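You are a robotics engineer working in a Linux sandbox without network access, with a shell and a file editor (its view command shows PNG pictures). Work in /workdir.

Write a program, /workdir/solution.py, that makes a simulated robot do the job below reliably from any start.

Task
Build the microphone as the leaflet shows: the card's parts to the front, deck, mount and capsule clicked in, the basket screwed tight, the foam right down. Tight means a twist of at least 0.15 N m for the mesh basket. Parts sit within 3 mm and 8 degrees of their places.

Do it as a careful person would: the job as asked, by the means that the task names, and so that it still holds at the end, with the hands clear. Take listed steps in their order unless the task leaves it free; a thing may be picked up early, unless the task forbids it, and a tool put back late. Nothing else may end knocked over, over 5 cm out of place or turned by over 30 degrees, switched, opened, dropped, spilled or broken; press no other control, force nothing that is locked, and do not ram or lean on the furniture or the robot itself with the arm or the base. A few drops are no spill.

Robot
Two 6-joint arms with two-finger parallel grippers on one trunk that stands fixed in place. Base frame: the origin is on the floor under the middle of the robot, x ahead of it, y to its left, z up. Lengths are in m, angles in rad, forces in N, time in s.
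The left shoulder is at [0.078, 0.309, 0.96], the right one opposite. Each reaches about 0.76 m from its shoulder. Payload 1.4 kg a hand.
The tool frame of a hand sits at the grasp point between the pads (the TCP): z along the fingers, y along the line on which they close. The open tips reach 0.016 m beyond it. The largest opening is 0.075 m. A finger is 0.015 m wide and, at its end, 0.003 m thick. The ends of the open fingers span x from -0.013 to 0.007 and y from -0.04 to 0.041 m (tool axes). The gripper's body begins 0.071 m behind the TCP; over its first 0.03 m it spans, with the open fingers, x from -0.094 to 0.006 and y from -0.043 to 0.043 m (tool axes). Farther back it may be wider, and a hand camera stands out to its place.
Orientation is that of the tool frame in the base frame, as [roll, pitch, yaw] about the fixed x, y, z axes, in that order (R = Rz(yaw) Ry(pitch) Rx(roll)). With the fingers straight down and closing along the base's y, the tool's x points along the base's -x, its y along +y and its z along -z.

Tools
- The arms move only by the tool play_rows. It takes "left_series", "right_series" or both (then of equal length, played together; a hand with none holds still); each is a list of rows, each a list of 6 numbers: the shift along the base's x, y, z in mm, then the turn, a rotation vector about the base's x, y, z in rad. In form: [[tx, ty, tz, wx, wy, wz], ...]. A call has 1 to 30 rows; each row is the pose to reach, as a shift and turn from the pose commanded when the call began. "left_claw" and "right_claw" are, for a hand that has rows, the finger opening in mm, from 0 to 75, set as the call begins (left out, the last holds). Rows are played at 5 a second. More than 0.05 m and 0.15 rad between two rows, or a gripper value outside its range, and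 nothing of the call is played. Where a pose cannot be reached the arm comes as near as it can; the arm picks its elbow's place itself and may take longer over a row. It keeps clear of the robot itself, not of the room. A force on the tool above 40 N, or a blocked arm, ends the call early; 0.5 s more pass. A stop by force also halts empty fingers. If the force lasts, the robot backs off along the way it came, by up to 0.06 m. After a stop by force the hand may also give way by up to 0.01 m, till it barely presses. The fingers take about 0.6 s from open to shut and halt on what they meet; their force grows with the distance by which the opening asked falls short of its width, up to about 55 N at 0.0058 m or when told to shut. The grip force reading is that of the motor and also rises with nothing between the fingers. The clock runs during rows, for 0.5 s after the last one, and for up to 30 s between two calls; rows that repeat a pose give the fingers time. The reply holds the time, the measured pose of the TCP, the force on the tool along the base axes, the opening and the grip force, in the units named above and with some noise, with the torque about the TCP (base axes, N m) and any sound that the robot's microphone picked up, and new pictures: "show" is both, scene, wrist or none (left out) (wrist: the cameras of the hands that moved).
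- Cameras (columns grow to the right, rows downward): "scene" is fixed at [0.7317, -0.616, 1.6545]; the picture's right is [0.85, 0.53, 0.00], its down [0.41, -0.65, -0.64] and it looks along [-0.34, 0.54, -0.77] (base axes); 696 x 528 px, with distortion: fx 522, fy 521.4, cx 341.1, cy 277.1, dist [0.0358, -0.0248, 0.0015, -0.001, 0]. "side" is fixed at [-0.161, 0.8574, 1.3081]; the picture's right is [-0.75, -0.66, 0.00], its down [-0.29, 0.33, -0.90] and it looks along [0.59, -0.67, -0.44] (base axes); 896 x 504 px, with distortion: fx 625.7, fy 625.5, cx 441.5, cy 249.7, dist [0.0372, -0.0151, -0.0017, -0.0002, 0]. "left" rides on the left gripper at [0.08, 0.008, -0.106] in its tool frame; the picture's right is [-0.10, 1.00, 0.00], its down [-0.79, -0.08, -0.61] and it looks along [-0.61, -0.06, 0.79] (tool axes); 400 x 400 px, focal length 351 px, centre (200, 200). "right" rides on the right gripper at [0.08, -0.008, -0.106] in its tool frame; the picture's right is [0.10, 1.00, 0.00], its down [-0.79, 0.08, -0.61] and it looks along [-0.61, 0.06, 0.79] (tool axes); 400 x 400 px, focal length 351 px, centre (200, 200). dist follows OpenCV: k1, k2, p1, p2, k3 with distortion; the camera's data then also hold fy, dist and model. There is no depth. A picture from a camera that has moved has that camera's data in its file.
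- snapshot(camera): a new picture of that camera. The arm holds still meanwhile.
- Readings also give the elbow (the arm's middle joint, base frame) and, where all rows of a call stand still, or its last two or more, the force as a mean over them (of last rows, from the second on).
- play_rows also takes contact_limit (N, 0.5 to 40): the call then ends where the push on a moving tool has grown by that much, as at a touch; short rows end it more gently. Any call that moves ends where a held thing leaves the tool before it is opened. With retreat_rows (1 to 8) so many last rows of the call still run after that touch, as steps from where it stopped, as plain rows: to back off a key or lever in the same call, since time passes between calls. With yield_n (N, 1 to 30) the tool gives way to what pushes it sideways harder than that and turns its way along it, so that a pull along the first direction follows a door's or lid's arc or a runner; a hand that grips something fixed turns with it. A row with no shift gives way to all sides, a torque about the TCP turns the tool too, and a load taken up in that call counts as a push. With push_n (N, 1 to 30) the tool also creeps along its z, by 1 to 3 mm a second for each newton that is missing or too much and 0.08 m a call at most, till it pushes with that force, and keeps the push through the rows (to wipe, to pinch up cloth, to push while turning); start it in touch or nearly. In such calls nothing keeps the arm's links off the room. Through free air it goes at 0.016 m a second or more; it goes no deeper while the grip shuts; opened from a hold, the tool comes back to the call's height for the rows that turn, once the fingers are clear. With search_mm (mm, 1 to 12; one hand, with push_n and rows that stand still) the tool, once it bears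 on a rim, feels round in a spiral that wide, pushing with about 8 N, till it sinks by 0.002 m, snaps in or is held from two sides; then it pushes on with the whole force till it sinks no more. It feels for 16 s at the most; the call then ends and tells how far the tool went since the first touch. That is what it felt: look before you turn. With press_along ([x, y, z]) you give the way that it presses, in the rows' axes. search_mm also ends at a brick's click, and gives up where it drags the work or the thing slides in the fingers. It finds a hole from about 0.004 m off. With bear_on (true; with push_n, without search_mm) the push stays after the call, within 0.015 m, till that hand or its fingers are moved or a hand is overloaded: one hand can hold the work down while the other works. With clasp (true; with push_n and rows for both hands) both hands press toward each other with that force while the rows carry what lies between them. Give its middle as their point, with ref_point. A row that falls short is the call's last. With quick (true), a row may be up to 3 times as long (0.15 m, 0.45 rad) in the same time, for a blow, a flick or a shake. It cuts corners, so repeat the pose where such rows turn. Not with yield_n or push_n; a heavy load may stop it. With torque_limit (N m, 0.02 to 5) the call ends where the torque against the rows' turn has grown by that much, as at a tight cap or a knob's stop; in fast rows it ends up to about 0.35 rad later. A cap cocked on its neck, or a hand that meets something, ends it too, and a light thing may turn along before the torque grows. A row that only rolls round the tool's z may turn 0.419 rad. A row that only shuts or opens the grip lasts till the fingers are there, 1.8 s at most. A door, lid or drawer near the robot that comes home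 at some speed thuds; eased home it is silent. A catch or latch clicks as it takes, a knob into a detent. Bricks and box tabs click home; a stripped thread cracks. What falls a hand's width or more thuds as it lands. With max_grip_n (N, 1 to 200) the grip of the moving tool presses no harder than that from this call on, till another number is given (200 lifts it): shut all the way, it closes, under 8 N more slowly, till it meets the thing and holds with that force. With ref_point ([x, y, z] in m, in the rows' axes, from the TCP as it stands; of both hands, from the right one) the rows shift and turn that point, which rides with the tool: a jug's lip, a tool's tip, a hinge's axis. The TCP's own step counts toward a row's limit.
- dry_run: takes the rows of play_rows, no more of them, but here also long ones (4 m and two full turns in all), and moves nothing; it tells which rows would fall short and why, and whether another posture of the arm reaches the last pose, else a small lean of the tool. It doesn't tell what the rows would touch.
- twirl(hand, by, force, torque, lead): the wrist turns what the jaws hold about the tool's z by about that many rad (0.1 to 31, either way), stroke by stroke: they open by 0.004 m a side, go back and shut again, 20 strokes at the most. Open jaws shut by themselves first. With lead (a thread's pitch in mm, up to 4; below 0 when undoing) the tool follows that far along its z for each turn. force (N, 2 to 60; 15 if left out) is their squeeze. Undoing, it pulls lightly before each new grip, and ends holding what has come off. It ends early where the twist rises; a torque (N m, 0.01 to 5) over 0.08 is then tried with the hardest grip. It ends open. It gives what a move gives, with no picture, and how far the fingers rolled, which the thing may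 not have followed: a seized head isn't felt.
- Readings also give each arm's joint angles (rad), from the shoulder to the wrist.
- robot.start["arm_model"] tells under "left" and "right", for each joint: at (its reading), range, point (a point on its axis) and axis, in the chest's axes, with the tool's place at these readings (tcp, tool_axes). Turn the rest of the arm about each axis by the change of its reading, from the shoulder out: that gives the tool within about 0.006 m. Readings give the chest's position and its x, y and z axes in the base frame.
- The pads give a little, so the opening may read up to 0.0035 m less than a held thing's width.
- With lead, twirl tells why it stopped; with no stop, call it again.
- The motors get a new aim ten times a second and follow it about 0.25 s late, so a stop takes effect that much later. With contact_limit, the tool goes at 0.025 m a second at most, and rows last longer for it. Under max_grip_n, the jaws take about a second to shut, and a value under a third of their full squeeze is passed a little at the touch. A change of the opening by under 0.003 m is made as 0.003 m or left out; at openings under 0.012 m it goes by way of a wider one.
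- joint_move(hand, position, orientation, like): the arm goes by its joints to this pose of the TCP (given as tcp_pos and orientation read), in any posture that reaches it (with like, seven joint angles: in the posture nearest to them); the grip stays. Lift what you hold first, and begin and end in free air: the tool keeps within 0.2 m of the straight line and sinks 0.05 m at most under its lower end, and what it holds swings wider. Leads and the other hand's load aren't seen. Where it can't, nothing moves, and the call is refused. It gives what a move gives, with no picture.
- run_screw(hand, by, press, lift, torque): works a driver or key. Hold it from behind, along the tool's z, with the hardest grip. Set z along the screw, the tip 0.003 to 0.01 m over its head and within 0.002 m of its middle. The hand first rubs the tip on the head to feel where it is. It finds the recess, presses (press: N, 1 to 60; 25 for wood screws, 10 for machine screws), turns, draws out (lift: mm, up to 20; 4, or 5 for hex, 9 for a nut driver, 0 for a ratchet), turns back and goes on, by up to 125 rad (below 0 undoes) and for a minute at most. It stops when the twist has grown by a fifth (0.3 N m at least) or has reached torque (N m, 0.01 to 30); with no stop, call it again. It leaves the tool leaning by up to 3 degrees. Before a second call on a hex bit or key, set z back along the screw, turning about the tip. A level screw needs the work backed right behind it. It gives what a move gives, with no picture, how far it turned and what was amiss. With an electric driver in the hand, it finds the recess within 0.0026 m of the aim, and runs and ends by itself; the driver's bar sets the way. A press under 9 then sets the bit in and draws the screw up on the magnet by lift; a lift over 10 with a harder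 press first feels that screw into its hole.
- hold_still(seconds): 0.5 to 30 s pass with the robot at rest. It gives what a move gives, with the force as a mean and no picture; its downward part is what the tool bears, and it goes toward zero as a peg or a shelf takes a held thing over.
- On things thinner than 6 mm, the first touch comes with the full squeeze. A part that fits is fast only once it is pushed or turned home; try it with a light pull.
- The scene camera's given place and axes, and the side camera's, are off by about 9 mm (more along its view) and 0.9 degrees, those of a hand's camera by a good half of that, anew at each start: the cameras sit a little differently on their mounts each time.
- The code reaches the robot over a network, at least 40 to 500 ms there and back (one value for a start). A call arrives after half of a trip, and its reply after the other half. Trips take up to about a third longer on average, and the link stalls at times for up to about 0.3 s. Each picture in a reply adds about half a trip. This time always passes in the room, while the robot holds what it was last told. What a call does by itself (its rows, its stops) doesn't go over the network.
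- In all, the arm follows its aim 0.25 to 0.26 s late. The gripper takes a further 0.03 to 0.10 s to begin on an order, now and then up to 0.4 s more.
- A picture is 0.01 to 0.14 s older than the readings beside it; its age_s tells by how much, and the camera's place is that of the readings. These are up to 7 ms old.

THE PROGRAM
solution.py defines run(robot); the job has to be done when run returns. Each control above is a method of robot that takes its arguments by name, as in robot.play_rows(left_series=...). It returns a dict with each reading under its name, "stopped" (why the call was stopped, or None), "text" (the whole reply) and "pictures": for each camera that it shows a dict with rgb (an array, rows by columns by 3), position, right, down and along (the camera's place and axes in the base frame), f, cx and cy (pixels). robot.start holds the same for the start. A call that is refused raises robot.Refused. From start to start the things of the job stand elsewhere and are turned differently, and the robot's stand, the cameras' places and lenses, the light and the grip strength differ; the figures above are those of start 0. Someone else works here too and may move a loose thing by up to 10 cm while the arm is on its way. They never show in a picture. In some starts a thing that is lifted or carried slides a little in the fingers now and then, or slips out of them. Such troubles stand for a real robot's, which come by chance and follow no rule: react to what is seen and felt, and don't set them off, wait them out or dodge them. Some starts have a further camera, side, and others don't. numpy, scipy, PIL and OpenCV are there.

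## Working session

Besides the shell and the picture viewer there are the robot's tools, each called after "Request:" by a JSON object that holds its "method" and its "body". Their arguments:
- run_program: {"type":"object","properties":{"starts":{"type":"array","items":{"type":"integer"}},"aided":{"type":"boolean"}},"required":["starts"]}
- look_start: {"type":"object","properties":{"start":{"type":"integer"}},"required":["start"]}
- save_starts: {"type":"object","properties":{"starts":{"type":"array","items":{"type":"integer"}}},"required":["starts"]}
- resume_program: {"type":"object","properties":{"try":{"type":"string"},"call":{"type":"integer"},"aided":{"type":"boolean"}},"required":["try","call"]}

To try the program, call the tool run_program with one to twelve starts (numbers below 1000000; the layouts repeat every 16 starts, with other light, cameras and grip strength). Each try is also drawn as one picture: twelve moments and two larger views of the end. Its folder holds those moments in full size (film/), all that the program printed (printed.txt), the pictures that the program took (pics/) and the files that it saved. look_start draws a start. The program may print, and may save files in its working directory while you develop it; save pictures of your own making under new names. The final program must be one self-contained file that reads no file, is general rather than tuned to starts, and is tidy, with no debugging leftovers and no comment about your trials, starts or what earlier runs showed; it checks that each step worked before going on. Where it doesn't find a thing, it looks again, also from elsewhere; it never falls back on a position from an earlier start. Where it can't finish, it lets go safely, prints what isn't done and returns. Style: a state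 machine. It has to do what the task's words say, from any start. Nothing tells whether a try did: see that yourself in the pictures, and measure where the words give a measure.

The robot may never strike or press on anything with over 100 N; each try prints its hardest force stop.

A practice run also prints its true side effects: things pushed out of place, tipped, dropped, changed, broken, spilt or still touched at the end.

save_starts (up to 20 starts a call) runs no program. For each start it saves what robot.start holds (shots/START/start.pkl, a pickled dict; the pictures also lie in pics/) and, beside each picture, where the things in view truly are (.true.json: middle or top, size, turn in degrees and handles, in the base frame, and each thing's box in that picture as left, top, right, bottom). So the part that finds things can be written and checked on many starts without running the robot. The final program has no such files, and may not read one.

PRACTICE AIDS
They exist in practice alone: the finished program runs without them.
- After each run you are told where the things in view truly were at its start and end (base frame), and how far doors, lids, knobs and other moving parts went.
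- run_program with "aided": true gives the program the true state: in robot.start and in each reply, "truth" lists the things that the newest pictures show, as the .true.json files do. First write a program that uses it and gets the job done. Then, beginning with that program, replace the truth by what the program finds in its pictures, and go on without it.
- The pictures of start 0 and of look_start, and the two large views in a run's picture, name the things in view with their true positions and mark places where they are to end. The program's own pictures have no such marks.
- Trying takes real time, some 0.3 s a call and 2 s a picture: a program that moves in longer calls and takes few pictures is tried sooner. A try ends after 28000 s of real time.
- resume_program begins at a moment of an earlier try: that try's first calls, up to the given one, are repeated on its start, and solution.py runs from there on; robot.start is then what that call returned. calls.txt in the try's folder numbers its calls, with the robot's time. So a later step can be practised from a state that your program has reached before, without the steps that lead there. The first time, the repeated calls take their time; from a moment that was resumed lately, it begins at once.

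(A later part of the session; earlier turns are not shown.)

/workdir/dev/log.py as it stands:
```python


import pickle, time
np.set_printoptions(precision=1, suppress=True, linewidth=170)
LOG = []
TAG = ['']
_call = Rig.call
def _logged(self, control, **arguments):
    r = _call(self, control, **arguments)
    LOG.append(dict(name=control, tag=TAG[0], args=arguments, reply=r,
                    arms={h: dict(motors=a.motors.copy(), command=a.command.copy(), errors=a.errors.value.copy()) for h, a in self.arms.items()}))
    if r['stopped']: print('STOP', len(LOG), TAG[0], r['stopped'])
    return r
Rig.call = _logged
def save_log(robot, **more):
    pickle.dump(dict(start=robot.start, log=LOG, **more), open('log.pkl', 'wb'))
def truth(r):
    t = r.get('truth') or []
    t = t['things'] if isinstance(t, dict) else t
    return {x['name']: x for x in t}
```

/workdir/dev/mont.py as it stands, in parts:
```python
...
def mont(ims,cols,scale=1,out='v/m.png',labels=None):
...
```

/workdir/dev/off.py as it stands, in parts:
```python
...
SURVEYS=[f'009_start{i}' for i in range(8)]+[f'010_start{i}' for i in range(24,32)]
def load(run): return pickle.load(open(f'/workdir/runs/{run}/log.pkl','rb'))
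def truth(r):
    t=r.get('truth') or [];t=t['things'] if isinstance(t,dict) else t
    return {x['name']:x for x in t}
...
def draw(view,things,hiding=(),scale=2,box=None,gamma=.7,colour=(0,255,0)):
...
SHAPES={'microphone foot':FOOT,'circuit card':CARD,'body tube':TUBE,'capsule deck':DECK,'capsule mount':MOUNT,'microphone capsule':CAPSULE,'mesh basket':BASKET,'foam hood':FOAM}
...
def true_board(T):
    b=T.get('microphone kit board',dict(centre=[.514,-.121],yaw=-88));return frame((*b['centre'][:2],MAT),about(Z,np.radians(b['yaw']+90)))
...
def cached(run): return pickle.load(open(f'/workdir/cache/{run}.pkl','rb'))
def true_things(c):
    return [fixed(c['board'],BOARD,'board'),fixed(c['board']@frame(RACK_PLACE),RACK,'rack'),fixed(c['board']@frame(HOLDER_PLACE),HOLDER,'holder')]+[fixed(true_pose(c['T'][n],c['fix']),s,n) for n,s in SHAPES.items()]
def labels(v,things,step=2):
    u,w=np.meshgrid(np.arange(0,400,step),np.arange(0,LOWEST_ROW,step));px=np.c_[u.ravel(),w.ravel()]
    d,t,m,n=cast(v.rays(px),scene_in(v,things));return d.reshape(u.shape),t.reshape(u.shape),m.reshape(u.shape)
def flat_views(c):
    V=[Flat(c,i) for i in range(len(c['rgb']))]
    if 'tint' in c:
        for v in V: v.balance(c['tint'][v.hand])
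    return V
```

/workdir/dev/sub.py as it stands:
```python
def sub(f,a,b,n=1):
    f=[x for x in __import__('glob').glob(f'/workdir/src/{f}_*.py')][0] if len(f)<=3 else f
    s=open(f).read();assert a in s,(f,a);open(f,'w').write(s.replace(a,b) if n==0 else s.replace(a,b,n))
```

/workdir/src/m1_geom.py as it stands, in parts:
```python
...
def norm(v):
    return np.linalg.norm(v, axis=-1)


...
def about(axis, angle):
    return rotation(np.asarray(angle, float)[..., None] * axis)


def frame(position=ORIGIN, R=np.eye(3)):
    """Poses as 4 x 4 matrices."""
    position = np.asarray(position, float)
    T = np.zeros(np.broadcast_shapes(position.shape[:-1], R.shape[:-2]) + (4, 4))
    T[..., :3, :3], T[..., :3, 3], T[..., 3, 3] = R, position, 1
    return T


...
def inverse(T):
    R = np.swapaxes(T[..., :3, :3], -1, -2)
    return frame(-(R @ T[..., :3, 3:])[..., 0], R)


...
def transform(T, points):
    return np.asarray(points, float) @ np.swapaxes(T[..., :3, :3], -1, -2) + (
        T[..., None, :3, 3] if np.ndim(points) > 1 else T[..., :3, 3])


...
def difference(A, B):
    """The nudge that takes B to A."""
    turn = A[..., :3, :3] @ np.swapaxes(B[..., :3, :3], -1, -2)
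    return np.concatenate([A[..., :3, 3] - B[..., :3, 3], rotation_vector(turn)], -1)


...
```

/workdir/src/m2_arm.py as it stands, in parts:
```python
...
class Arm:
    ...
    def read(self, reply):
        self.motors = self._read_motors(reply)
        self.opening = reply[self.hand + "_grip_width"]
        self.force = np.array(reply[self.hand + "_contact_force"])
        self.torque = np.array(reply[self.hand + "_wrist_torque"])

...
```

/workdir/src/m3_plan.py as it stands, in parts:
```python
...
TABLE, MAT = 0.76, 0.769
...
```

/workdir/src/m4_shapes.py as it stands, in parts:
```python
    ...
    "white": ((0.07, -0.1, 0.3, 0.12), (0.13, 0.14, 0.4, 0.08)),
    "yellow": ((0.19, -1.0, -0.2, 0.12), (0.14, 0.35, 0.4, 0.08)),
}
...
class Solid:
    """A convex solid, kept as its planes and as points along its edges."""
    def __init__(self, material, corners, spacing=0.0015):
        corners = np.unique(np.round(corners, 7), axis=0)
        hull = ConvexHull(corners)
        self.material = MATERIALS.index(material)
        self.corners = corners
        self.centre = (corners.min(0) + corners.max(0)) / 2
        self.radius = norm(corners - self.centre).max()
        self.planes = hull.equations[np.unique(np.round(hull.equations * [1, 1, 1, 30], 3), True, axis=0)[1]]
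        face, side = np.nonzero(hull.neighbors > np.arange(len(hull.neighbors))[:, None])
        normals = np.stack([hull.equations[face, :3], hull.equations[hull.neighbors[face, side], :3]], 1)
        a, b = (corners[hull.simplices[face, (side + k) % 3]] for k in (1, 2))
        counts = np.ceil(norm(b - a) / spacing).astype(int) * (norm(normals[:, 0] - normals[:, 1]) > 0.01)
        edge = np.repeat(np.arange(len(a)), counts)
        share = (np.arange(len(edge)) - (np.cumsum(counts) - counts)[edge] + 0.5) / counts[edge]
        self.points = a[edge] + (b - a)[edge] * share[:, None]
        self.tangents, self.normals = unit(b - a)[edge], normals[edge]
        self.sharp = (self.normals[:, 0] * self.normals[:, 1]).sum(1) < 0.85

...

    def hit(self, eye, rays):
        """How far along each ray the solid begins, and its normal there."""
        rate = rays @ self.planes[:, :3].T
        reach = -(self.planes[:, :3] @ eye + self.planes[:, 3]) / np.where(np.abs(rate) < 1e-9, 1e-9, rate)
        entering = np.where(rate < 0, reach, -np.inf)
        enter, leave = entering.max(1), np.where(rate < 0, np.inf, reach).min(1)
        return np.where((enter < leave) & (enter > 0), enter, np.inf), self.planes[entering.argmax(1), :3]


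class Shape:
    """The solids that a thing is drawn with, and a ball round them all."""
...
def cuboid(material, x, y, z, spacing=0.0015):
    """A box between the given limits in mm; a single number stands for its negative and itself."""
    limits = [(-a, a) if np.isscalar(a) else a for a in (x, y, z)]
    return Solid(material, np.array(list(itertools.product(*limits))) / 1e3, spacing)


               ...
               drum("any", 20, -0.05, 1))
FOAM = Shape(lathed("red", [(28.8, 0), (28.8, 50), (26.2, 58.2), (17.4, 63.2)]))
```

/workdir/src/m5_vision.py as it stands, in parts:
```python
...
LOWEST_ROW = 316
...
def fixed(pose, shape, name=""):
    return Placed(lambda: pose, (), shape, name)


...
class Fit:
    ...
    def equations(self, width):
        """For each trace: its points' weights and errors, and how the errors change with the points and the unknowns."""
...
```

```bash
cd /workdir && cat dev/e9.py dev/e11.py dev/off.py dev/t14.py dev/t19.py
```

```text
def sound(rig): return rig.reply.get('heard') or ''
def yaws(bench,arm):
    bench.views(arm);T=truth(bench.rig.reply)
    return ' '.join(f"{k[0]}{T[NAMES[k]]['yaw']:.0f}" for k in ('foot','tube','deck','basket') if NAMES[k] in T)+f" z{T[NAMES['basket']]['foot_top_z'][0]-.769:.3f}"
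def run(robot):
    rig=Rig(robot);bench=Bench(rig);hands=Hands(bench);foot=bench.foot
    try:
        restore(bench,STATE);part=bench.parts[6];arm=bench.holder(part)
        if arm:
            rig.grip(arm,.06);arm.held=None;part.pose=shifted(part.home(),Z*.001);bench.built.append(part);hands.withdraw(arm)
        arm,holds=Chooser(bench,part).screwing_stroke();print(arm.hand,len(holds),np.degrees(np.arccos(-holds[0,2,2])))
        hands.park(rig.other(arm));mid=len(holds)//2
        rig.grip(arm,.045+LOOKING_OPENING);hands.reach(arm,backed_off(part.pose@holds[mid],STANDOFF))
        print(bench.examine([arm],[part,bench.parts[2],bench.parts[3]],{part:SEATING}),difference(part.pose,part.home())*1e3)
        tools=frame(part.pose[:3,3],part.home()[:3,:3])@holds;path=arm.solve(tools)[0];axis=part.pose[:3,3]
        rig.glide(arm,tools[mid]);k=mid;total=0;tight=0
        for stroke in range(6):
            rig.grip(arm,.045+STROKE_OPENING);rig.follow(arm,path[k::-1]);rig.settle(arm,tools[0],tolerance=.0012,tries=2);rig.grip(arm,0,25);k=0;out=[]
            while k<len(tools)-1:
                n=min(k+2,len(tools)-1);P=tools[k+1:n+1];lever=axis-P[:,:3,3]
                st=rig.follow(arm,path[k+1:n+1],np.c_[np.tile(-Z*3,(n-k,1)),np.cross(lever,-Z*3)]);total+=(n-k)*.1;k=n
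                e=difference(arm.pose(),tools[k]);out.append(f'{total:.1f}:s{e[5]*1e3:.0f},t{arm.torque[2]*100:.0f},z{e[2]*1e3:.1f}{sound(rig)}{st or ""}')
                if e[5]>.015: out.append('['+yaws(bench,arm)+']');tight+=1
                if st or e[5]>.07 or tight>6 or 'crack' in sound(rig): break
            print(' ',' '.join(out),yaws(bench,arm));rig.relax(arm)
            if st or e[5]>.07 or tight>6: break
        rig.grip(arm,.06);print(sound(rig));rig.follow(arm,np.linspace(arm.joints(),path[mid],12));hands.withdraw(arm);print(yaws(bench,arm));dump(bench,'tight')
        part=bench.parts[7];plan=Chooser(bench,part).straight_home(part.pose);arm=plan.arm;print('==',part.name,arm.hand,np.degrees(plan.tilt),plan.width,plan.through)
        hands.park(rig.other(arm));hands.take(plan);hands.lift(arm);watcher=hands.hover(arm,0);dump(bench,'foam_hover');hands.enter(arm,watcher,part.entry)
        for r in np.arange(.05,-.012,-.006):
            rig.glide(arm,hands.tool_for(arm,r),.004,free=False);bench.views(watcher);T=truth(rig.reply)['foam hood'];o=hands.offset(arm)*1e3;print(f"{r*1e3:.0f}:{o[2]:.1f} true {T['foot_top_z'][0]*1e3-769:.0f} f{arm.force[2]:.0f}",sound(rig))
            if o[2]-r*1e3>9: break
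        for f in (3,6,9,12,15):
            hands.press(arm,[f-1.5,f]);s=sound(rig);bench.views(watcher);T=truth(rig.reply)['foam hood'];print(f"{f}N:{hands.offset(arm)[2]*1e3:.1f} true {T['foot_top_z'][0]*1e3-769:.0f}",s)
        hands.let_go(arm);bench.built.append(part);bench.views(arm,watcher);print(truth(rig.reply)['foam hood'])
        for arm in rig.arms.values(): hands.park(arm)
    finally:
        save_log(robot)


def sound(rig): return rig.reply.get('heard') or ''
def yaws(bench,arm):
    bench.views(arm);T=truth(bench.rig.reply)
    return ' '.join(f"{k[0]}{T[NAMES[k]]['yaw']:.0f}" for k in ('foot','tube','deck','basket') if NAMES[k] in T)+f" z{T[NAMES['basket']]['foot_top_z'][0]-.769:.3f}"
def run(robot):
    rig=Rig(robot);bench=Bench(rig);hands=Hands(bench);foot=bench.foot
    try:
        restore(bench,STATE)
        part=bench.parts[7];arm=bench.holder(part);watcher=rig.other(arm);hands.align(arm,watcher,part.entry)
        def state():
            s=sound(rig);bench.views(watcher);T=truth(rig.reply)['foam hood'];return f"true {T['foot_top_z'][0]*1e3-769:.0f} tilt {T['tilt']} {s} w{arm.opening*1e3:.1f}"
        hands.sink(arm,.048);print(hands.offset(arm)*1e3,state())
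        for w in (.0572,.0605): rig.grip(arm,w,rows=3);print(state())
        hands.let_go(arm);bench.built.append(part);print(state(),bench.examine([arm,watcher],[part,bench.parts[2]],{part:SEATING*[1,1,4,1,1,1]},(30,14,7,4,2.5))[part],difference(part.pose,part.home())*1e3)
        top=transform(part.pose,Z*.0635);t=np.radians([35.]);az=np.array([heading(top-SHOULDER[arm.hand])])
        tool=frame(top)@hold_poses(az,t,TIP_HALF*np.cos(t),TIP_HALF*np.sin(t))[0]
        hands.reach(arm,shifted(tool,Z*.03));rig.grip(arm,.014);rig.glide(arm,shifted(tool,Z*.003));dump(bench,'tamp');f=2
        while f<15:
            z=arm.pose()[2,3];lever=tool[:3,:3]@[TIP_HALF,0,FINGER_TIP]
            rig.follow(arm,[arm.solve(shifted(tool,Z*(z-tool[2,3]-.002)))[0]],np.r_[-Z*f,np.cross(lever,-Z*f)])
            print(f'{f}N',difference(arm.pose(),tool)[:3]*1e3,state())
            if z-arm.pose()[2,3]<.002: f+=2
        rig.relax(arm);rig.glide(arm,shifted(arm.pose(),Z*.03));print(state())
        for arm in rig.arms.values(): hands.park(arm)
    finally:
        save_log(robot)
"""Offline helpers: load the modules and logged runs."""
import glob,pickle,sys,time,os
for _f in sorted(glob.glob('/workdir/src/m*.py')): exec(compile(open(_f).read(),_f,'exec'))
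sys.path.insert(0,'/workdir/dev')
from mont import mont
np.set_printoptions(precision=1,suppress=True,linewidth=190)
SURVEYS=[f'009_start{i}' for i in range(8)]+[f'010_start{i}' for i in range(24,32)]
def load(run): return pickle.load(open(f'/workdir/runs/{run}/log.pkl','rb'))
def truth(r):
    t=r.get('truth') or [];t=t['things'] if isinstance(t,dict) else t
    return {x['name']:x for x in t}
def alltruth(d):
    T=truth(d['start'])
    for l in d['log']: T.update(truth(l['reply']))
    return T
TINT=np.array([116.,93,97])
def replay(d,tags=None):
    """Arms and the views of a logged run."""
    arms={h:Arm(h,d['start']) for h in HANDS};views=[]
    for i,l in enumerate(d['log']):
        r=l['reply']
        if not r.get('pictures') or (tags and l['tag'] not in tags): continue
        st={}
        for h,a in arms.items():
            a.read(r)
            st[h]=Stance(a)
        for h,p in r['pictures'].items():
            v=View(st[h],p,TINT);v.tag=l['tag'];v.index=i;v.truth=truth(r);v.stances=st;views.append(v)
    return arms,views
def draw(view,things,hiding=(),scale=2,box=None,gamma=.7,colour=(0,255,0)):
    im=cv2.resize((255*(view.rgb[...,::-1]/255.)**gamma).astype(np.uint8),None,fx=scale,fy=scale,interpolation=cv2.INTER_CUBIC)
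    sc=scene_in(view,[*things,*hiding])
    for n,t in enumerate(things):
        for tr in (trace_edges(view,t,sc,n,2.5),trace_grid(view,t,sc,n,2.5) if t.shape is BOARD else None):
            if tr is None: continue
            loc=transform(sc[n][1],tr.points);ok=tr.support(loc,1.).max(1)>.12
            for p,o in zip(view.project(loc),ok): cv2.circle(im,tuple(np.round(((p+.5)*scale-.5)*4).astype(int)),3,colour if o else (255,0,255),-1,cv2.LINE_AA,2)
    if box is not None:
        c,half=box;im=cv2.copyMakeBorder(im,*[400*scale]*4,cv2.BORDER_CONSTANT);u,v=(np.clip(np.round(c),-200,600).astype(int)+400)*scale;im=im[v-half*scale:v+half*scale,u-half*scale:u+half*scale]
    return cv2.rotate(im,cv2.ROTATE_180)
def calibrate(arms,views,b0=None,stages=(45,25,12,6,3,2.5)):
    if b0 is None: b0,score=find_board(views)
    board=loose(b0,BOARD,[.03,.03,0,0,0,.05],'board')
    for v in views: v.fing=v.stance.fingers()
    U=[a.errors for a in arms.values()]+[v.stance.unknowns[1] for v in views]+board.unknowns
    fit=Fit([(v,[board,*v.fing],[]) for v in views],U,stages)
    return board,fit
from scipy.spatial import cKDTree
def shape_system(fit,make,params,width=.7,delta=.03):
    """Information and pull for shape parameters (mm), with the poses eliminated. make(params)->{thing name: shape}."""
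    keys=list(params);base=make(params);trees=[]
    feat=lambda P,T:np.c_[P,np.abs(T)*.003]
    for k in keys:
        sh=make({**params,k:params[k]+delta});t={}
        for n,s in sh.items():
            P=np.vstack([x.points for x in s]);T=np.vstack([x.tangents for x in s]);P0=np.vstack([x.points for x in base[n]]);T0=np.vstack([x.tangents for x in base[n]])
            j=cKDTree(feat(P,T)).query(feat(P0,T0))[1];D=P[j]-P0;D-=T0*(D*T0).sum(1)[:,None];D/=delta;D[norm(D)>.004]=0
            t[n]=D
        trees.append(t)
    tree={n:cKDTree(np.vstack([x.points for x in s])) for n,s in base.items()}
    m=len(keys);n=len(fit.z);H=np.zeros((n+m,n+m));H[:n,:n]=np.eye(n);g=np.r_[fit.z,np.zeros(m)]
    for tr,(w,e,slope,rows) in zip(fit.traces,fit.equations(width)):
        S=np.zeros((len(w),m));key=getattr(tr.thing,'key',tr.thing.name)
        if key in base:
            dd,j=tree[key].query(tr.points);sl=slope@tr.thing.pose()[:3,:3]
            S=np.array([(t[key][j]*sl).sum(1)*(dd<1e-6) for t in trees]).T
        A=np.c_[rows,S];H+=A.T@(A*w[:,None]);g+=A.T@(w*e)
    K=np.linalg.solve(H[:n,:n],H[:n,n:]).T
    return H[n:,n:]-K@H[:n,n:],g[n:]-K@g[:n]
SHAPES={'microphone foot':FOOT,'circuit card':CARD,'body tube':TUBE,'capsule deck':DECK,'capsule mount':MOUNT,'microphone capsule':CAPSULE,'mesh basket':BASKET,'foam hood':FOAM}
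def true_pose(t,fix=np.eye(4),flip=1):
    h=t['size'][2];R=about(Z,np.radians(t['yaw']))@about(X,flip*np.radians(t['tilt']))
    return fix@frame(t['centre'],R)@frame((0,.0057*(t['name']=='circuit card'),-h/2))
def true_board(T):
    b=T.get('microphone kit board',dict(centre=[.514,-.121],yaw=-88));return frame((*b['centre'][:2],MAT),about(Z,np.radians(b['yaw']+90)))
class Flat(View):
    """A cached view with a fixed camera."""
    def __init__(s,c,i,tint=TINT):
        s.focal=c['f'][i];s.centre=np.array([199.5,199.5]);s.rgb=c['rgb'][i];s.camera=fixed(c['cams'][i],None);s.hand=c['hands'][i];s.tag=c['tags'][i]
        s.fing=[fixed(c['tools'][i]@frame(Y*k*c['opening'][i]/2),FINGERS[k],'finger') for k in FINGERS];s.balance(tint)
def cached(run): return pickle.load(open(f'/workdir/cache/{run}.pkl','rb'))
def true_things(c):
    return [fixed(c['board'],BOARD,'board'),fixed(c['board']@frame(RACK_PLACE),RACK,'rack'),fixed(c['board']@frame(HOLDER_PLACE),HOLDER,'holder')]+[fixed(true_pose(c['T'][n],c['fix']),s,n) for n,s in SHAPES.items()]
def labels(v,things,step=2):
    u,w=np.meshgrid(np.arange(0,400,step),np.arange(0,LOWEST_ROW,step));px=np.c_[u.ravel(),w.ravel()]
    d,t,m,n=cast(v.rays(px),scene_in(v,things));return d.reshape(u.shape),t.reshape(u.shape),m.reshape(u.shape)
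def flat_views(c):
    V=[Flat(c,i) for i in range(len(c['rgb']))]
    if 'tint' in c:
        for v in V: v.balance(c['tint'][v.hand])
    return V
# planner check on the cached surveys
exec(open('dev/off.py').read());exec(open('dev/log.py').read());exec(open('dev/aid.py').read())
class R: pass
for k,run in enumerate(SURVEYS):
    if len(sys.argv)>1 and str(k) not in sys.argv[1:]: continue
    c=cached(run);r=R();r.start=pickle.load(open(f'shots/{k}/start.pkl','rb'));rig=Rig(r);bench=Bench(rig);T=c['T'];bench.board=true_board(T)
    for p in bench.parts: p.pose=true_pose(T[NAMES[p.name]])
    lf=T['microphone leaflet'];L=frame((*lf['centre'][:2],TABLE),about(Z,np.radians(lf['yaw']+90)))
    bench.furniture=[TABLE_TOP,*(b.moved(bench.board) for b in BOARD_HULL),brick((135,500),600,(-50,65)).moved(bench.board),brick(100,215,(0,270)).moved(L)]
    t=time.time();foot=bench.foot;out=[f'{k:2d} foot']
    for _ in range(3):
        plan=Chooser(bench,foot).foot_move(np.pi/2*(-1 if bench.parts[1].pose[2,2]>.9 else 1))
        if not plan: break
        out.append(f'{plan.arm.hand[0]}{np.degrees(plan.tilt):.0f}');foot.pose=plan.goal
    out.append(str(np.r_[foot.pose[:2,3]*100,heading(foot.pose[:2,0])*57.3].round().astype(int)))
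    for p in bench.parts[1:]:
        plan=Chooser(bench,p).straight_home(p.pose)
        if not plan:
            via=Chooser(bench,p).by_way_of_the_mat()
            if via: out.append(f'[{via.arm.hand[0]}{np.degrees(via.tilt):.0f}]');p.pose=via.goal;plan=Chooser(bench,p).straight_home(p.pose)
        out.append(p.name+('' if p.pose[2,2]>.9 else '_')+' '+(f'{plan.arm.hand[0]}{np.degrees(plan.tilt):.0f}{"" if plan.through else "*"}({plan.cost:.1f})' if plan else '---'));p.pose=p.home();bench.built.append(p)
    print(' '.join(out),round(time.time()-t))
exec(open('dev/off.py').read());exec(open('dev/log.py').read());exec(open('dev/aid.py').read())
class R: pass
def setup(k):
    c=cached(SURVEYS[k]);r=R();r.start=pickle.load(open(f'shots/{k}/start.pkl','rb'));rig=Rig(r);bench=Bench(rig);T=c['T'];bench.board=true_board(T)
    for p in bench.parts: p.pose=true_pose(T[NAMES[p.name]])
    lf=T['microphone leaflet'];L=frame((*lf['centre'][:2],TABLE),about(Z,np.radians(lf['yaw']+90)))
    bench.furniture=[TABLE_TOP,*(b.moved(bench.board) for b in BOARD_HULL),brick((135,500),600,(-50,65)).moved(bench.board),brick(100,215,(0,270)).moved(L)]
    return bench,T
if __name__=='__main__':
  for k,name in ((1,'basket'),(7,'basket'),(6,'capsule'),(8,'capsule'),(15,'capsule'),(2,'tube'),(13,'tube'),(5,'tube')):
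    bench,T=setup(k);foot=bench.foot
    for _ in range(3):
        plan=Chooser(bench,foot).foot_move(np.pi/2*(-1 if bench.parts[1].pose[2,2]>.9 else 1))
        if not plan: break
        foot.pose=plan.goal
    for p in bench.parts[1:]:
        if p.name==name: break
        p.pose=p.home();bench.built.append(p)
    ch=Chooser(bench,p);print(k,name,'at',transform(p.pose,p.shape.centre)*100,'up',heading(p.pose[:2,2])*57.3//1,'board',bench.board[:2,3]*100,'foot',foot.pose[:2,3]*100,heading(foot.pose[:2,0])*57.3//1,'leaflet',np.array(T['microphone leaflet']['centre'][:2])*100)
    for arm in ch.arms:
        t=ch.resting(arm,p.pose[None])[0];h=ch.homing(arm)[0].min(0)
        f=lambda m:sorted(set((round(np.degrees(a)),round(w*1e3)) for a,w in zip(p.tilts[m],p.widths[m])))
        print('  ',arm.hand,'take',f(np.isfinite(t)),'\n        home',f(np.isfinite(h)))
```

```bash
cd /workdir && cat > dev/t22.py <<'E'
exec(open('dev/off.py').read())
k=int(sys.argv[1]);c=cached(SURVEYS[k]);V=flat_views(c)
ims=[cv2.rotate((255*(v.rgb[:LOWEST_ROW,:,::-1]/255.)**.7).astype(np.uint8),cv2.ROTATE_180) for v in V]
s=pickle.load(open(f'shots/{k}/start.pkl','rb'))['pictures']
print({n:p['rgb'].shape for n,p in s.items()},[ (v.hand,v.tag) for v in V])
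mont(ims[-12:],4,1.0,'v/a.png',[v.hand for v in V[-12:]])
for n,t in c['T'].items(): print(n,np.round(t['centre'],3).tolist(),t['size'],t['yaw'],t.get('tilt'))
E
python3 dev/t22.py 13; cat dev/mont.py
```

```text
{'scene': (528, 696, 3), 'right': (400, 400, 3), 'left': (400, 400, 3), 'side': (504, 896, 3)} [('right', 'find'), ('left', 'find'), ('left', 'survey'), ('left', 'survey'), ('left', 'survey'), ('left', 'survey'), ('left', 'survey'), ('right', 'survey'), ('right', 'survey'), ('right', 'survey'), ('right', 'survey'), ('right', 'survey')]
microphone foot [0.443, 0.024, 0.833] [0.112, 0.112, 0.128] -2.0 0
circuit card [0.393, 0.122, 0.774] [0.032, 0.014, 0.066] -153.0 104
body tube [0.405, 0.391, 0.785] [0.046, 0.046, 0.08] -176.0 87
foam hood [0.31, -0.168, 0.799] [0.058, 0.058, 0.064] 141.0 18
capsule deck [0.477, 0.26, 0.78] [0.046, 0.046, 0.022] -83.0 0
capsule mount [0.372, 0.265, 0.783] [0.016, 0.011, 0.029] -90.0 0
microphone capsule [0.375, -0.085, 0.794] [0.032, 0.01, 0.043] -90.0 0
mesh basket [0.488, -0.068, 0.792] [0.046, 0.046, 0.07] 79.0 90
import sys,cv2,numpy as np
def mont(ims,cols,scale=1,out='v/m.png',labels=None):
    ims=[cv2.resize(i,None,fx=scale,fy=scale,interpolation=cv2.INTER_CUBIC) if scale!=1 else i.copy() for i in ims]
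    H=max(i.shape[0] for i in ims);W=max(i.shape[1] for i in ims)
    rows=(len(ims)+cols-1)//cols
    o=np.zeros((rows*H,cols*W,3),np.uint8)
    for k,i in enumerate(ims):
        if labels: cv2.putText(i,str(labels[k]),(4,16),0,0.5,(0,255,255),1,cv2.LINE_AA)
        o[k//cols*H:k//cols*H+i.shape[0],k%cols*W:k%cols*W+i.shape[1]]=i
    cv2.imwrite(out,o)Traceback (most recent call last):
  File "/workdir/dev/t22.py", line 7, in <module>
    for n,t in c['T'].items(): print(n,np.round(t['centre'],3).tolist(),t['size'],t['yaw'],t.get('tilt'))
                                                                        ~^^^^^^^^
KeyError: 'size'
```

View /workdir/v/a.png

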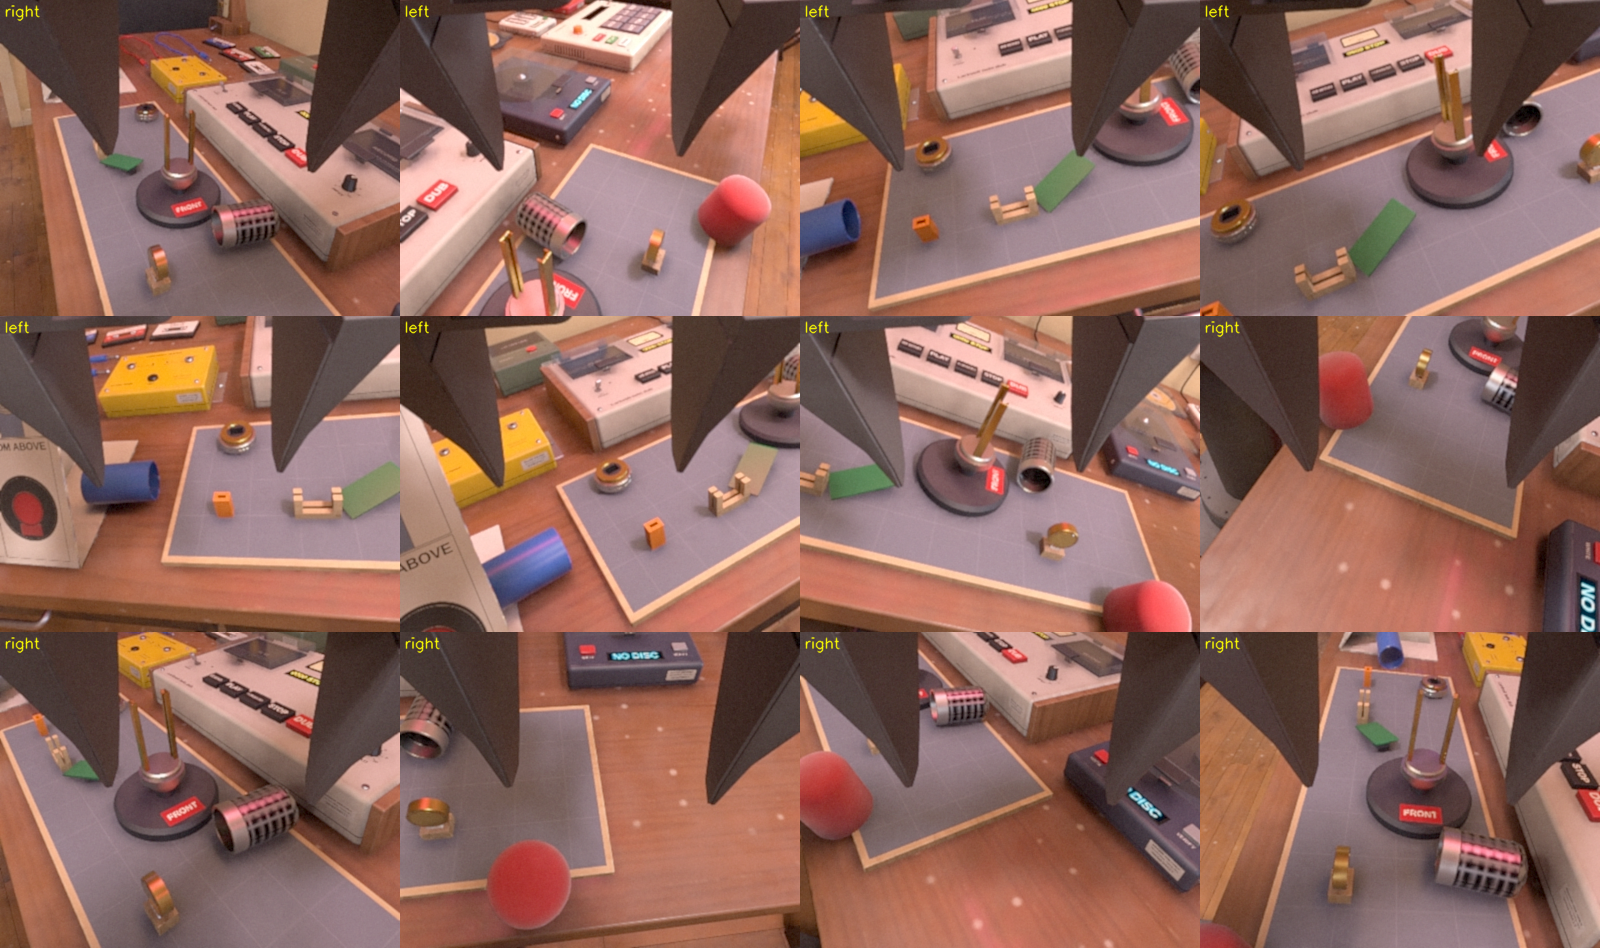

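```bash
cd /workdir && cat > dev/t23.py <<'E'
exec(open('dev/off.py').read())
ims=[]
for k in (13,2,5,0,4,9,10,15):
    s=pickle.load(open(f'shots/{k}/start.pkl','rb'))['pictures'];c=cached(SURVEYS[k]);lf=c['T']['microphone leaflet']
    p=s['scene'];cam=frame(p['position'],np.array([p[n] for n in('right','down','along')]).T)
    l=transform(inverse(cam),lf['centre']);u,v=(l[:2]/l[2]*p['f']+[p['cx'],p['cy']]).astype(int)
    h=int(.3*p['f']/l[2]);im=cv2.copyMakeBorder(p['rgb'][...,::-1],*[400]*4,cv2.BORDER_CONSTANT)[v+400-h:v+400+h,u+400-h:u+400+h]
    ims.append(cv2.resize(im,(350,350),interpolation=cv2.INTER_CUBIC));print(k,lf,cam[:3,3].round(2).tolist())
mont(ims,4,1,'v/a.png')
E
python3 dev/t23.py
```

```text
13 {'name': 'microphone leaflet', 'centre': [0.41, 0.62, 0.893], 'size': [0.42, 0.193, 0.265], 'yaw': -92.0, 'tilt': 0, 'foot_top_z': [0.76, 1.025]} [0.02, 0.01, 1.47]
2 {'name': 'microphone leaflet', 'centre': [0.465, 0.574, 0.893], 'size': [0.42, 0.193, 0.265], 'yaw': -94.0, 'tilt': 0, 'foot_top_z': [0.76, 1.025]} [0.02, 0.02, 1.48]
5 {'name': 'microphone leaflet', 'centre': [0.485, 0.649, 0.893], 'size': [0.42, 0.193, 0.265], 'yaw': -87.0, 'tilt': 0, 'foot_top_z': [0.76, 1.025]} [0.89, -0.59, 1.48]
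0 {'name': 'microphone leaflet', 'centre': [0.516, 0.506, 0.893], 'size': [0.42, 0.193, 0.265], 'yaw': -86.0, 'tilt': 0, 'foot_top_z': [0.76, 1.025]} [0.73, -0.62, 1.65]
4 {'name': 'microphone leaflet', 'centre': [0.409, 0.441, 0.893], 'size': [0.42, 0.193, 0.265], 'yaw': -89.0, 'tilt': 0, 'foot_top_z': [0.76, 1.025]} [0.85, 0.27, 1.72]
9 {'name': 'microphone leaflet', 'centre': [0.449, 0.531, 0.893], 'size': [0.42, 0.193, 0.265], 'yaw': -90.0, 'tilt': 0, 'foot_top_z': [0.76, 1.025]} [0.68, 0.63, 1.78]
10 {'name': 'microphone leaflet', 'centre': [0.537, 0.546, 0.893], 'size': [0.42, 0.193, 0.265], 'yaw': -87.0, 'tilt': 0, 'foot_top_z': [0.76, 1.025]} [0.56, -0.69, 1.59]
15 {'name': 'microphone leaflet', 'centre': [0.47, 0.622, 0.893], 'size': [0.42, 0.193, 0.265], 'yaw': -87.0, 'tilt': 0, 'foot_top_z': [0.76, 1.025]} [0.56, -0.6, 1.61]
```

View /workdir/v/a.png

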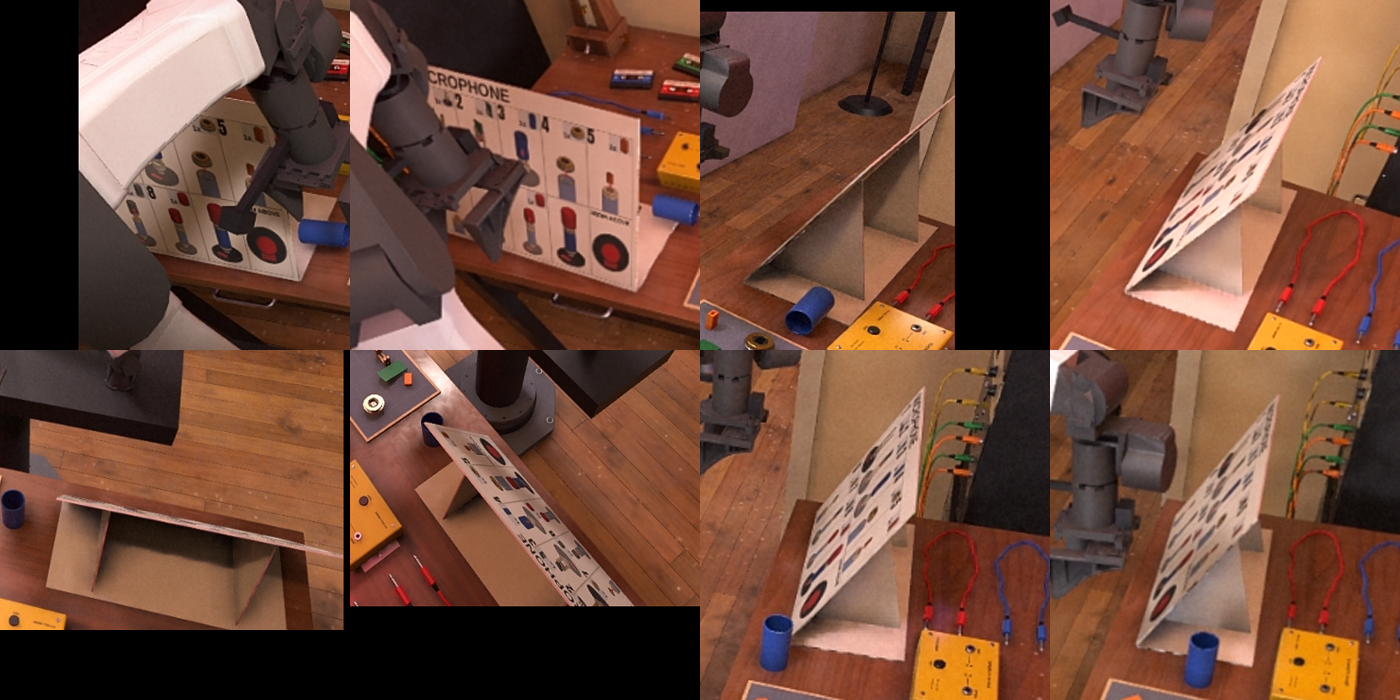

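```bash
cd /workdir
cat > dev/t24.py <<'E'
exec(open('dev/off.py').read())
for k,run in enumerate(SURVEYS):
    c=cached(run);T=c['T'];b=true_board(T);out=[f'{k:2d} b({b[0,3]:.2f},{b[1,3]:.2f})']
    for n in SHAPES:
        t=T[n];p=transform(inverse(b),t['centre'])*1e3
        if n in('circuit card','microphone capsule') and t['tilt']<60 or abs(p[0])>80 or abs(p[1])>260: out.append(f"{n.split()[-1][:4]}({p[0]:.0f},{p[1]:.0f},{p[2]:.0f})y{t['yaw']:.0f}t{t['tilt']}")
    p=transform(inverse(b),T['microphone leaflet']['centre'])*1e3
    print(' '.join(out),f'leaf({p[0]:.0f},{p[1]:.0f})')
print([ (n,t.get('size'),t.get('centre')) for n,t in T.items() if n not in SHAPES][:14])
E
python3 dev/t24.py | cut -c1-900
```

```text
 0 b(0.51,-0.12) tube(92,133,40)y-53t0 caps(-44,-130,25)y-88t0 leaf(24,627)
 1 b(0.52,0.00) tube(-94,227,40)y-11t0 caps(-45,-130,25)y-92t0 leaf(-3,555)
 2 b(0.45,-0.00) card(-50,131,33)y-90t1 tube(91,364,17)y-1t90 leaf(16,576)
 3 b(0.40,-0.03) card(-52,130,33)y-89t1 tube(89,26,40)y98t0 hood(-24,-276,32)y-147t0 leaf(37,583)
 4 b(0.40,-0.18) card(-50,130,33)y-90t1 tube(-11,327,31)y70t0 leaf(7,626)
 5 b(0.48,0.06) tube(54,351,16)y-17t88 hood(57,-324,23)y170t0 leaf(1,592)
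 6 b(0.45,0.04) card(-51,130,33)y-89t1 leaf(10,554)
 7 b(0.51,-0.04) tube(-97,-72,40)y-13t0 caps(-45,-131,25)y-88t0 leaf(41,513)
 8 b(0.46,-0.15) tube(113,74,38)y-89t13 hood(76,-360,23)y112t0 leaf(26,536)
 9 b(0.47,-0.10) tube(-21,355,31)y-135t0 caps(-44,-130,25)y-89t0 hood(-58,-296,29)y47t15 leaf(-15,634)
10 b(0.51,-0.06) tube(-75,341,31)y-91t0 caps(-45,-130,25)y-91t0 hood(51,-278,32)y-109t0 leaf(15,609)
11 b(0.46,0.04) tube(96,140,40)y-117t0 caps(-45,-130,25)y-90t0 hood(25,-350,23)y-172t0 leaf(-14,563)
12 b(0.51,-0.12) tube(88,138,40)y-42t0 caps(-45,-130,25)y-90t0 hood(-12,-269,32)y48t0 leaf(26,553)
13 b(0.42,0.05) tube(-14,345,16)y-176t87 caps(-44,-131,25)y-90t0 hood(-109,-214,30)y141t18 leaf(-9,574)
14 b(0.41,-0.10) card(-58,138,18)y129t52 caps(-46,-130,25)y-91t0 leaf(-2,638)
15 b(0.46,0.03) card(-51,130,33)y-91t1 tube(31,332,31)y-69t0 leaf(-0,592)
[('microphone leaflet', [0.42, 0.193, 0.265], [0.47, 0.622, 0.893]), ('cable tester test button', None, [0.642, 0.395, 0.807]), ('disc writer verify button', None, [0.63, -0.353, 0.802]), ('cassette deck power switch', None, [0.659, 0.21, 0.835]), ('microphone kit board', [0.56, 0.2, 0.039], [0.46, 0.03, 0.779]), ('cassette deck rewind button', None, [0.645, 0.135, 0.826]), ('drum sampler erase button', None, [0.635, -0.525, 0.807]), ('disc writer write button', None, [0.63, -0.237, 0.802]), ('drum sampler play button', None, [0.665, -0.525, 0.807]), ('microphone drawer', None, [0.532, -0.512, 0.638]), ('sampler hat pad', None, [0.65, -0.606, 0.808]), ('cassette deck input knob', None, [0.66, -0.095, 0.831]), ('cassette deck dub button', None, [0.645, -0.025, 0.826]), ('cassette deck stop button', None, [0.645, 0.015, 0.826])]
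```

```bash
cd /workdir && cat dev/sub.py && git mv -k src/m9_hands.py src/ma_hands.py 2>/dev/null; mv src/m9_hands.py src/ma_hands.py; mv src/m8_choose.py src/m9_choose.py; mv src/m7_bench.py src/m8_bench.py
python3 - <<'E'
exec(open('dev/sub.py').read())
sub('m4','''        self.corners = corners
''','''        self.corners, self.triangles, self.facing = corners, corners[hull.simplices], hull.equations[:, :3]
''')
sub('m4','''    def hit(self, eye, rays):''','''    def contains(self, points):
        return (points @ self.planes[:, :3].T + self.planes[:, 3]).max(-1) < 0

    def hit(self, eye, rays):''')
sub('m4','''FOAM = Shape(''','''LEAFLET = Shape(cuboid("paper", 96.5, 210, (0, 1.5), 0.006),
                Solid("paper", np.array([(x + thick, y, z) for x, z in ((-96.5, 1.5), (40, 265))
                                         for y in (-210, 210) for thick in (0, 1.5)]) / 1e3, 0.006),
                *(Solid("paper", np.array([(x, y + thick, z) for x, z in ((-95, 1.5), (85, 1.5), (10, 205))
                                           for thick in (-1, 1)]) / 1e3, 0.006) for y in (-140, 140)))
FOAM = Shape(''')
sub('m4','''    "yellow":''','''    "paper": ((0.2, -0.2, 0.3, 0.04), (0.1, 0.12, 0.5, 0.06)),
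    "yellow":''')
E
cat > dev/t25.py <<'E'
exec(open('dev/off.py').read())
ims=[]
for k in map(int,sys.argv[1:]):
    c=cached(SURVEYS[k]);V=flat_views(c);lf=c['T']['microphone leaflet']
    L=fixed(c['fix']@frame((*lf['centre'][:2],TABLE),about(Z,np.radians(lf['yaw']+90))),LEAFLET)
    n=[(labels(v,[L,*v.fing],8)[1]==0).sum() for v in V];print(k,n)
    for i in np.argsort(n)[::-1][:4]: ims.append(draw(V[i],[L],V[i].fing,1)[400-LOWEST_ROW:])
mont(ims,4,1,'v/a.png')
E
python3 dev/t25.py 2 4 7
```

```text
def sub(f,a,b,n=1):
    f=[x for x in __import__('glob').glob(f'/workdir/src/{f}_*.py')][0] if len(f)<=3 else f
    s=open(f).read();assert a in s,(f,a);open(f,'w').write(s.replace(a,b) if n==0 else s.replace(a,b,n))
2 [np.int64(67), np.int64(0), np.int64(33), np.int64(0), np.int64(248), np.int64(248), np.int64(0), np.int64(0), np.int64(21), np.int64(0), np.int64(0), np.int64(0)]
4 [np.int64(93), np.int64(0), np.int64(0), np.int64(275), np.int64(0), np.int64(1), np.int64(0), np.int64(0), np.int64(0), np.int64(0), np.int64(0), np.int64(0)]
7 [np.int64(145), np.int64(0), np.int64(133), np.int64(39), np.int64(359), np.int64(529), np.int64(0), np.int64(0), np.int64(0), np.int64(45), np.int64(0), np.int64(0)]
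```

View /workdir/v/a.png

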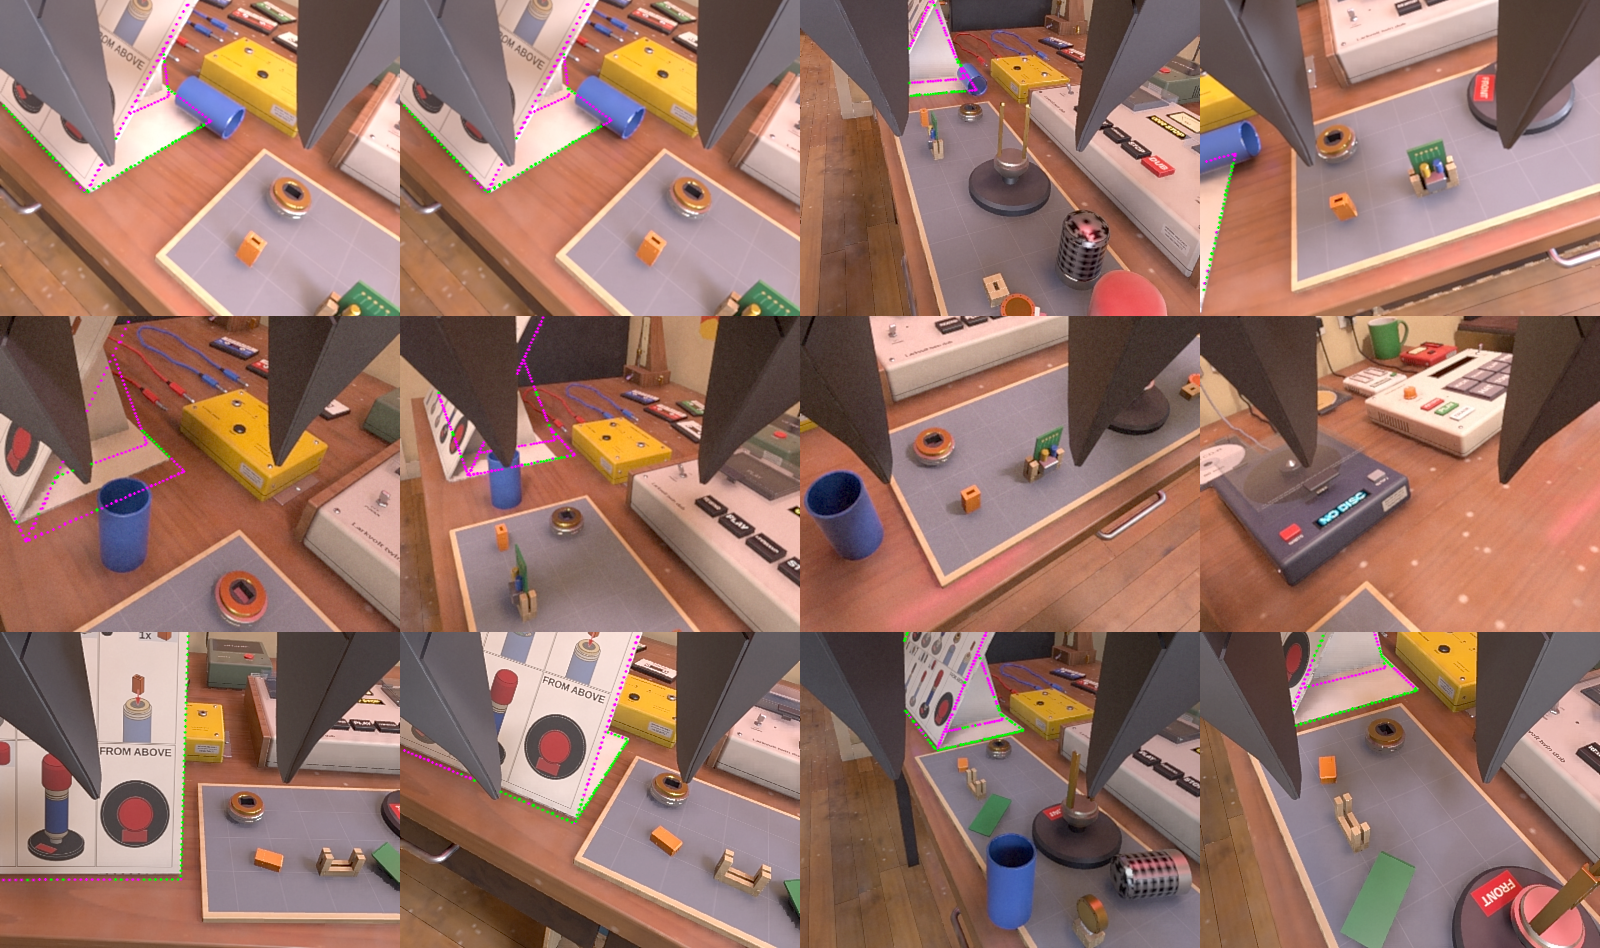

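```bash
cd /workdir && cat > dev/t26.py <<'E'
exec(open('dev/off.py').read())
for k,run in enumerate(SURVEYS):
    d=load(run);H={}
    for i,r in enumerate([d['start']]+[l['reply'] for l in d['log']]):
        for n,t in truth(r).items():
            if 'yaw' in t and (n not in H or norm(np.array(t['centre'])-H[n][-1][1])>.004): H.setdefault(n,[]).append((i,np.array(t['centre']),t['yaw']))
    print(k,{n:[(i,(c*1e3).round().astype(int).tolist(),y) for i,c,y in h] for n,h in H.items() if len(h)>1}, np.round(difference(cached(run)['fix'],np.eye(4))*1e3).tolist())
E
python3 dev/t26.py
```

```text
0 {} [-6.0, -8.0, 0.0, 0.0, 0.0, 6.0]
1 {} [-1.0, 1.0, -0.0, -0.0, 0.0, 13.0]
2 {} [-9.0, 0.0, 0.0, 0.0, 0.0, 5.0]
3 {} [-5.0, 1.0, 0.0, -0.0, 0.0, -14.0]
4 {} [44.0, -19.0, -0.0, -0.0, -0.0, 16.0]
5 {} [2.0, 0.0, 0.0, 0.0, 0.0, 4.0]
6 {} [-11.0, 4.0, 0.0, -0.0, 0.0, 1.0]
7 {} [-9.0, -2.0, 0.0, -0.0, 0.0, 19.0]
8 {} [-2.0, -2.0, 0.0, -0.0, 0.0, -12.0]
9 {} [-1.0, -2.0, -0.0, -0.0, 0.0, 8.0]
10 {} [8.0, -1.0, -0.0, -0.0, 0.0, 16.0]
11 {} [-5.0, 1.0, -0.0, -0.0, -0.0, 14.0]
12 {} [3.0, -8.0, 0.0, -0.0, -0.0, 22.0]
13 {} [6.0, -2.0, -0.0, -0.0, 0.0, 7.0]
14 {} [-7.0, -3.0, -0.0, -0.0, 0.0, 4.0]
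15 {} [-0.0, -4.0, 0.0, -0.0, 0.0, -15.0]
```

```bash
cd /workdir && cat > dev/t27.py <<'E'
exec(open('dev/off.py').read())
k=int(sys.argv[1]);c=cached(SURVEYS[k]);V=flat_views(c);th=true_things(c)
print(c['board'][:3,3]*1e3,c['T'].get('microphone kit board'))
mont([draw(v,th,v.fing,1)[400-LOWEST_ROW:] for v in V[:12:2]],3,1,'v/a.png')
E
python3 dev/t27.py 4; grep -l "cache/" dev/*.py
```

```text
[ 449.3 -197.9  769. ] {'name': 'microphone kit board', 'centre': [0.402, -0.185, 0.779], 'size': [0.56, 0.2, 0.039], 'yaw': -90.0, 'tilt': 0, 'foot_top_z': [0.76, 0.799]}
dev/off.py
dev/t12.py
dev/t13.py
```

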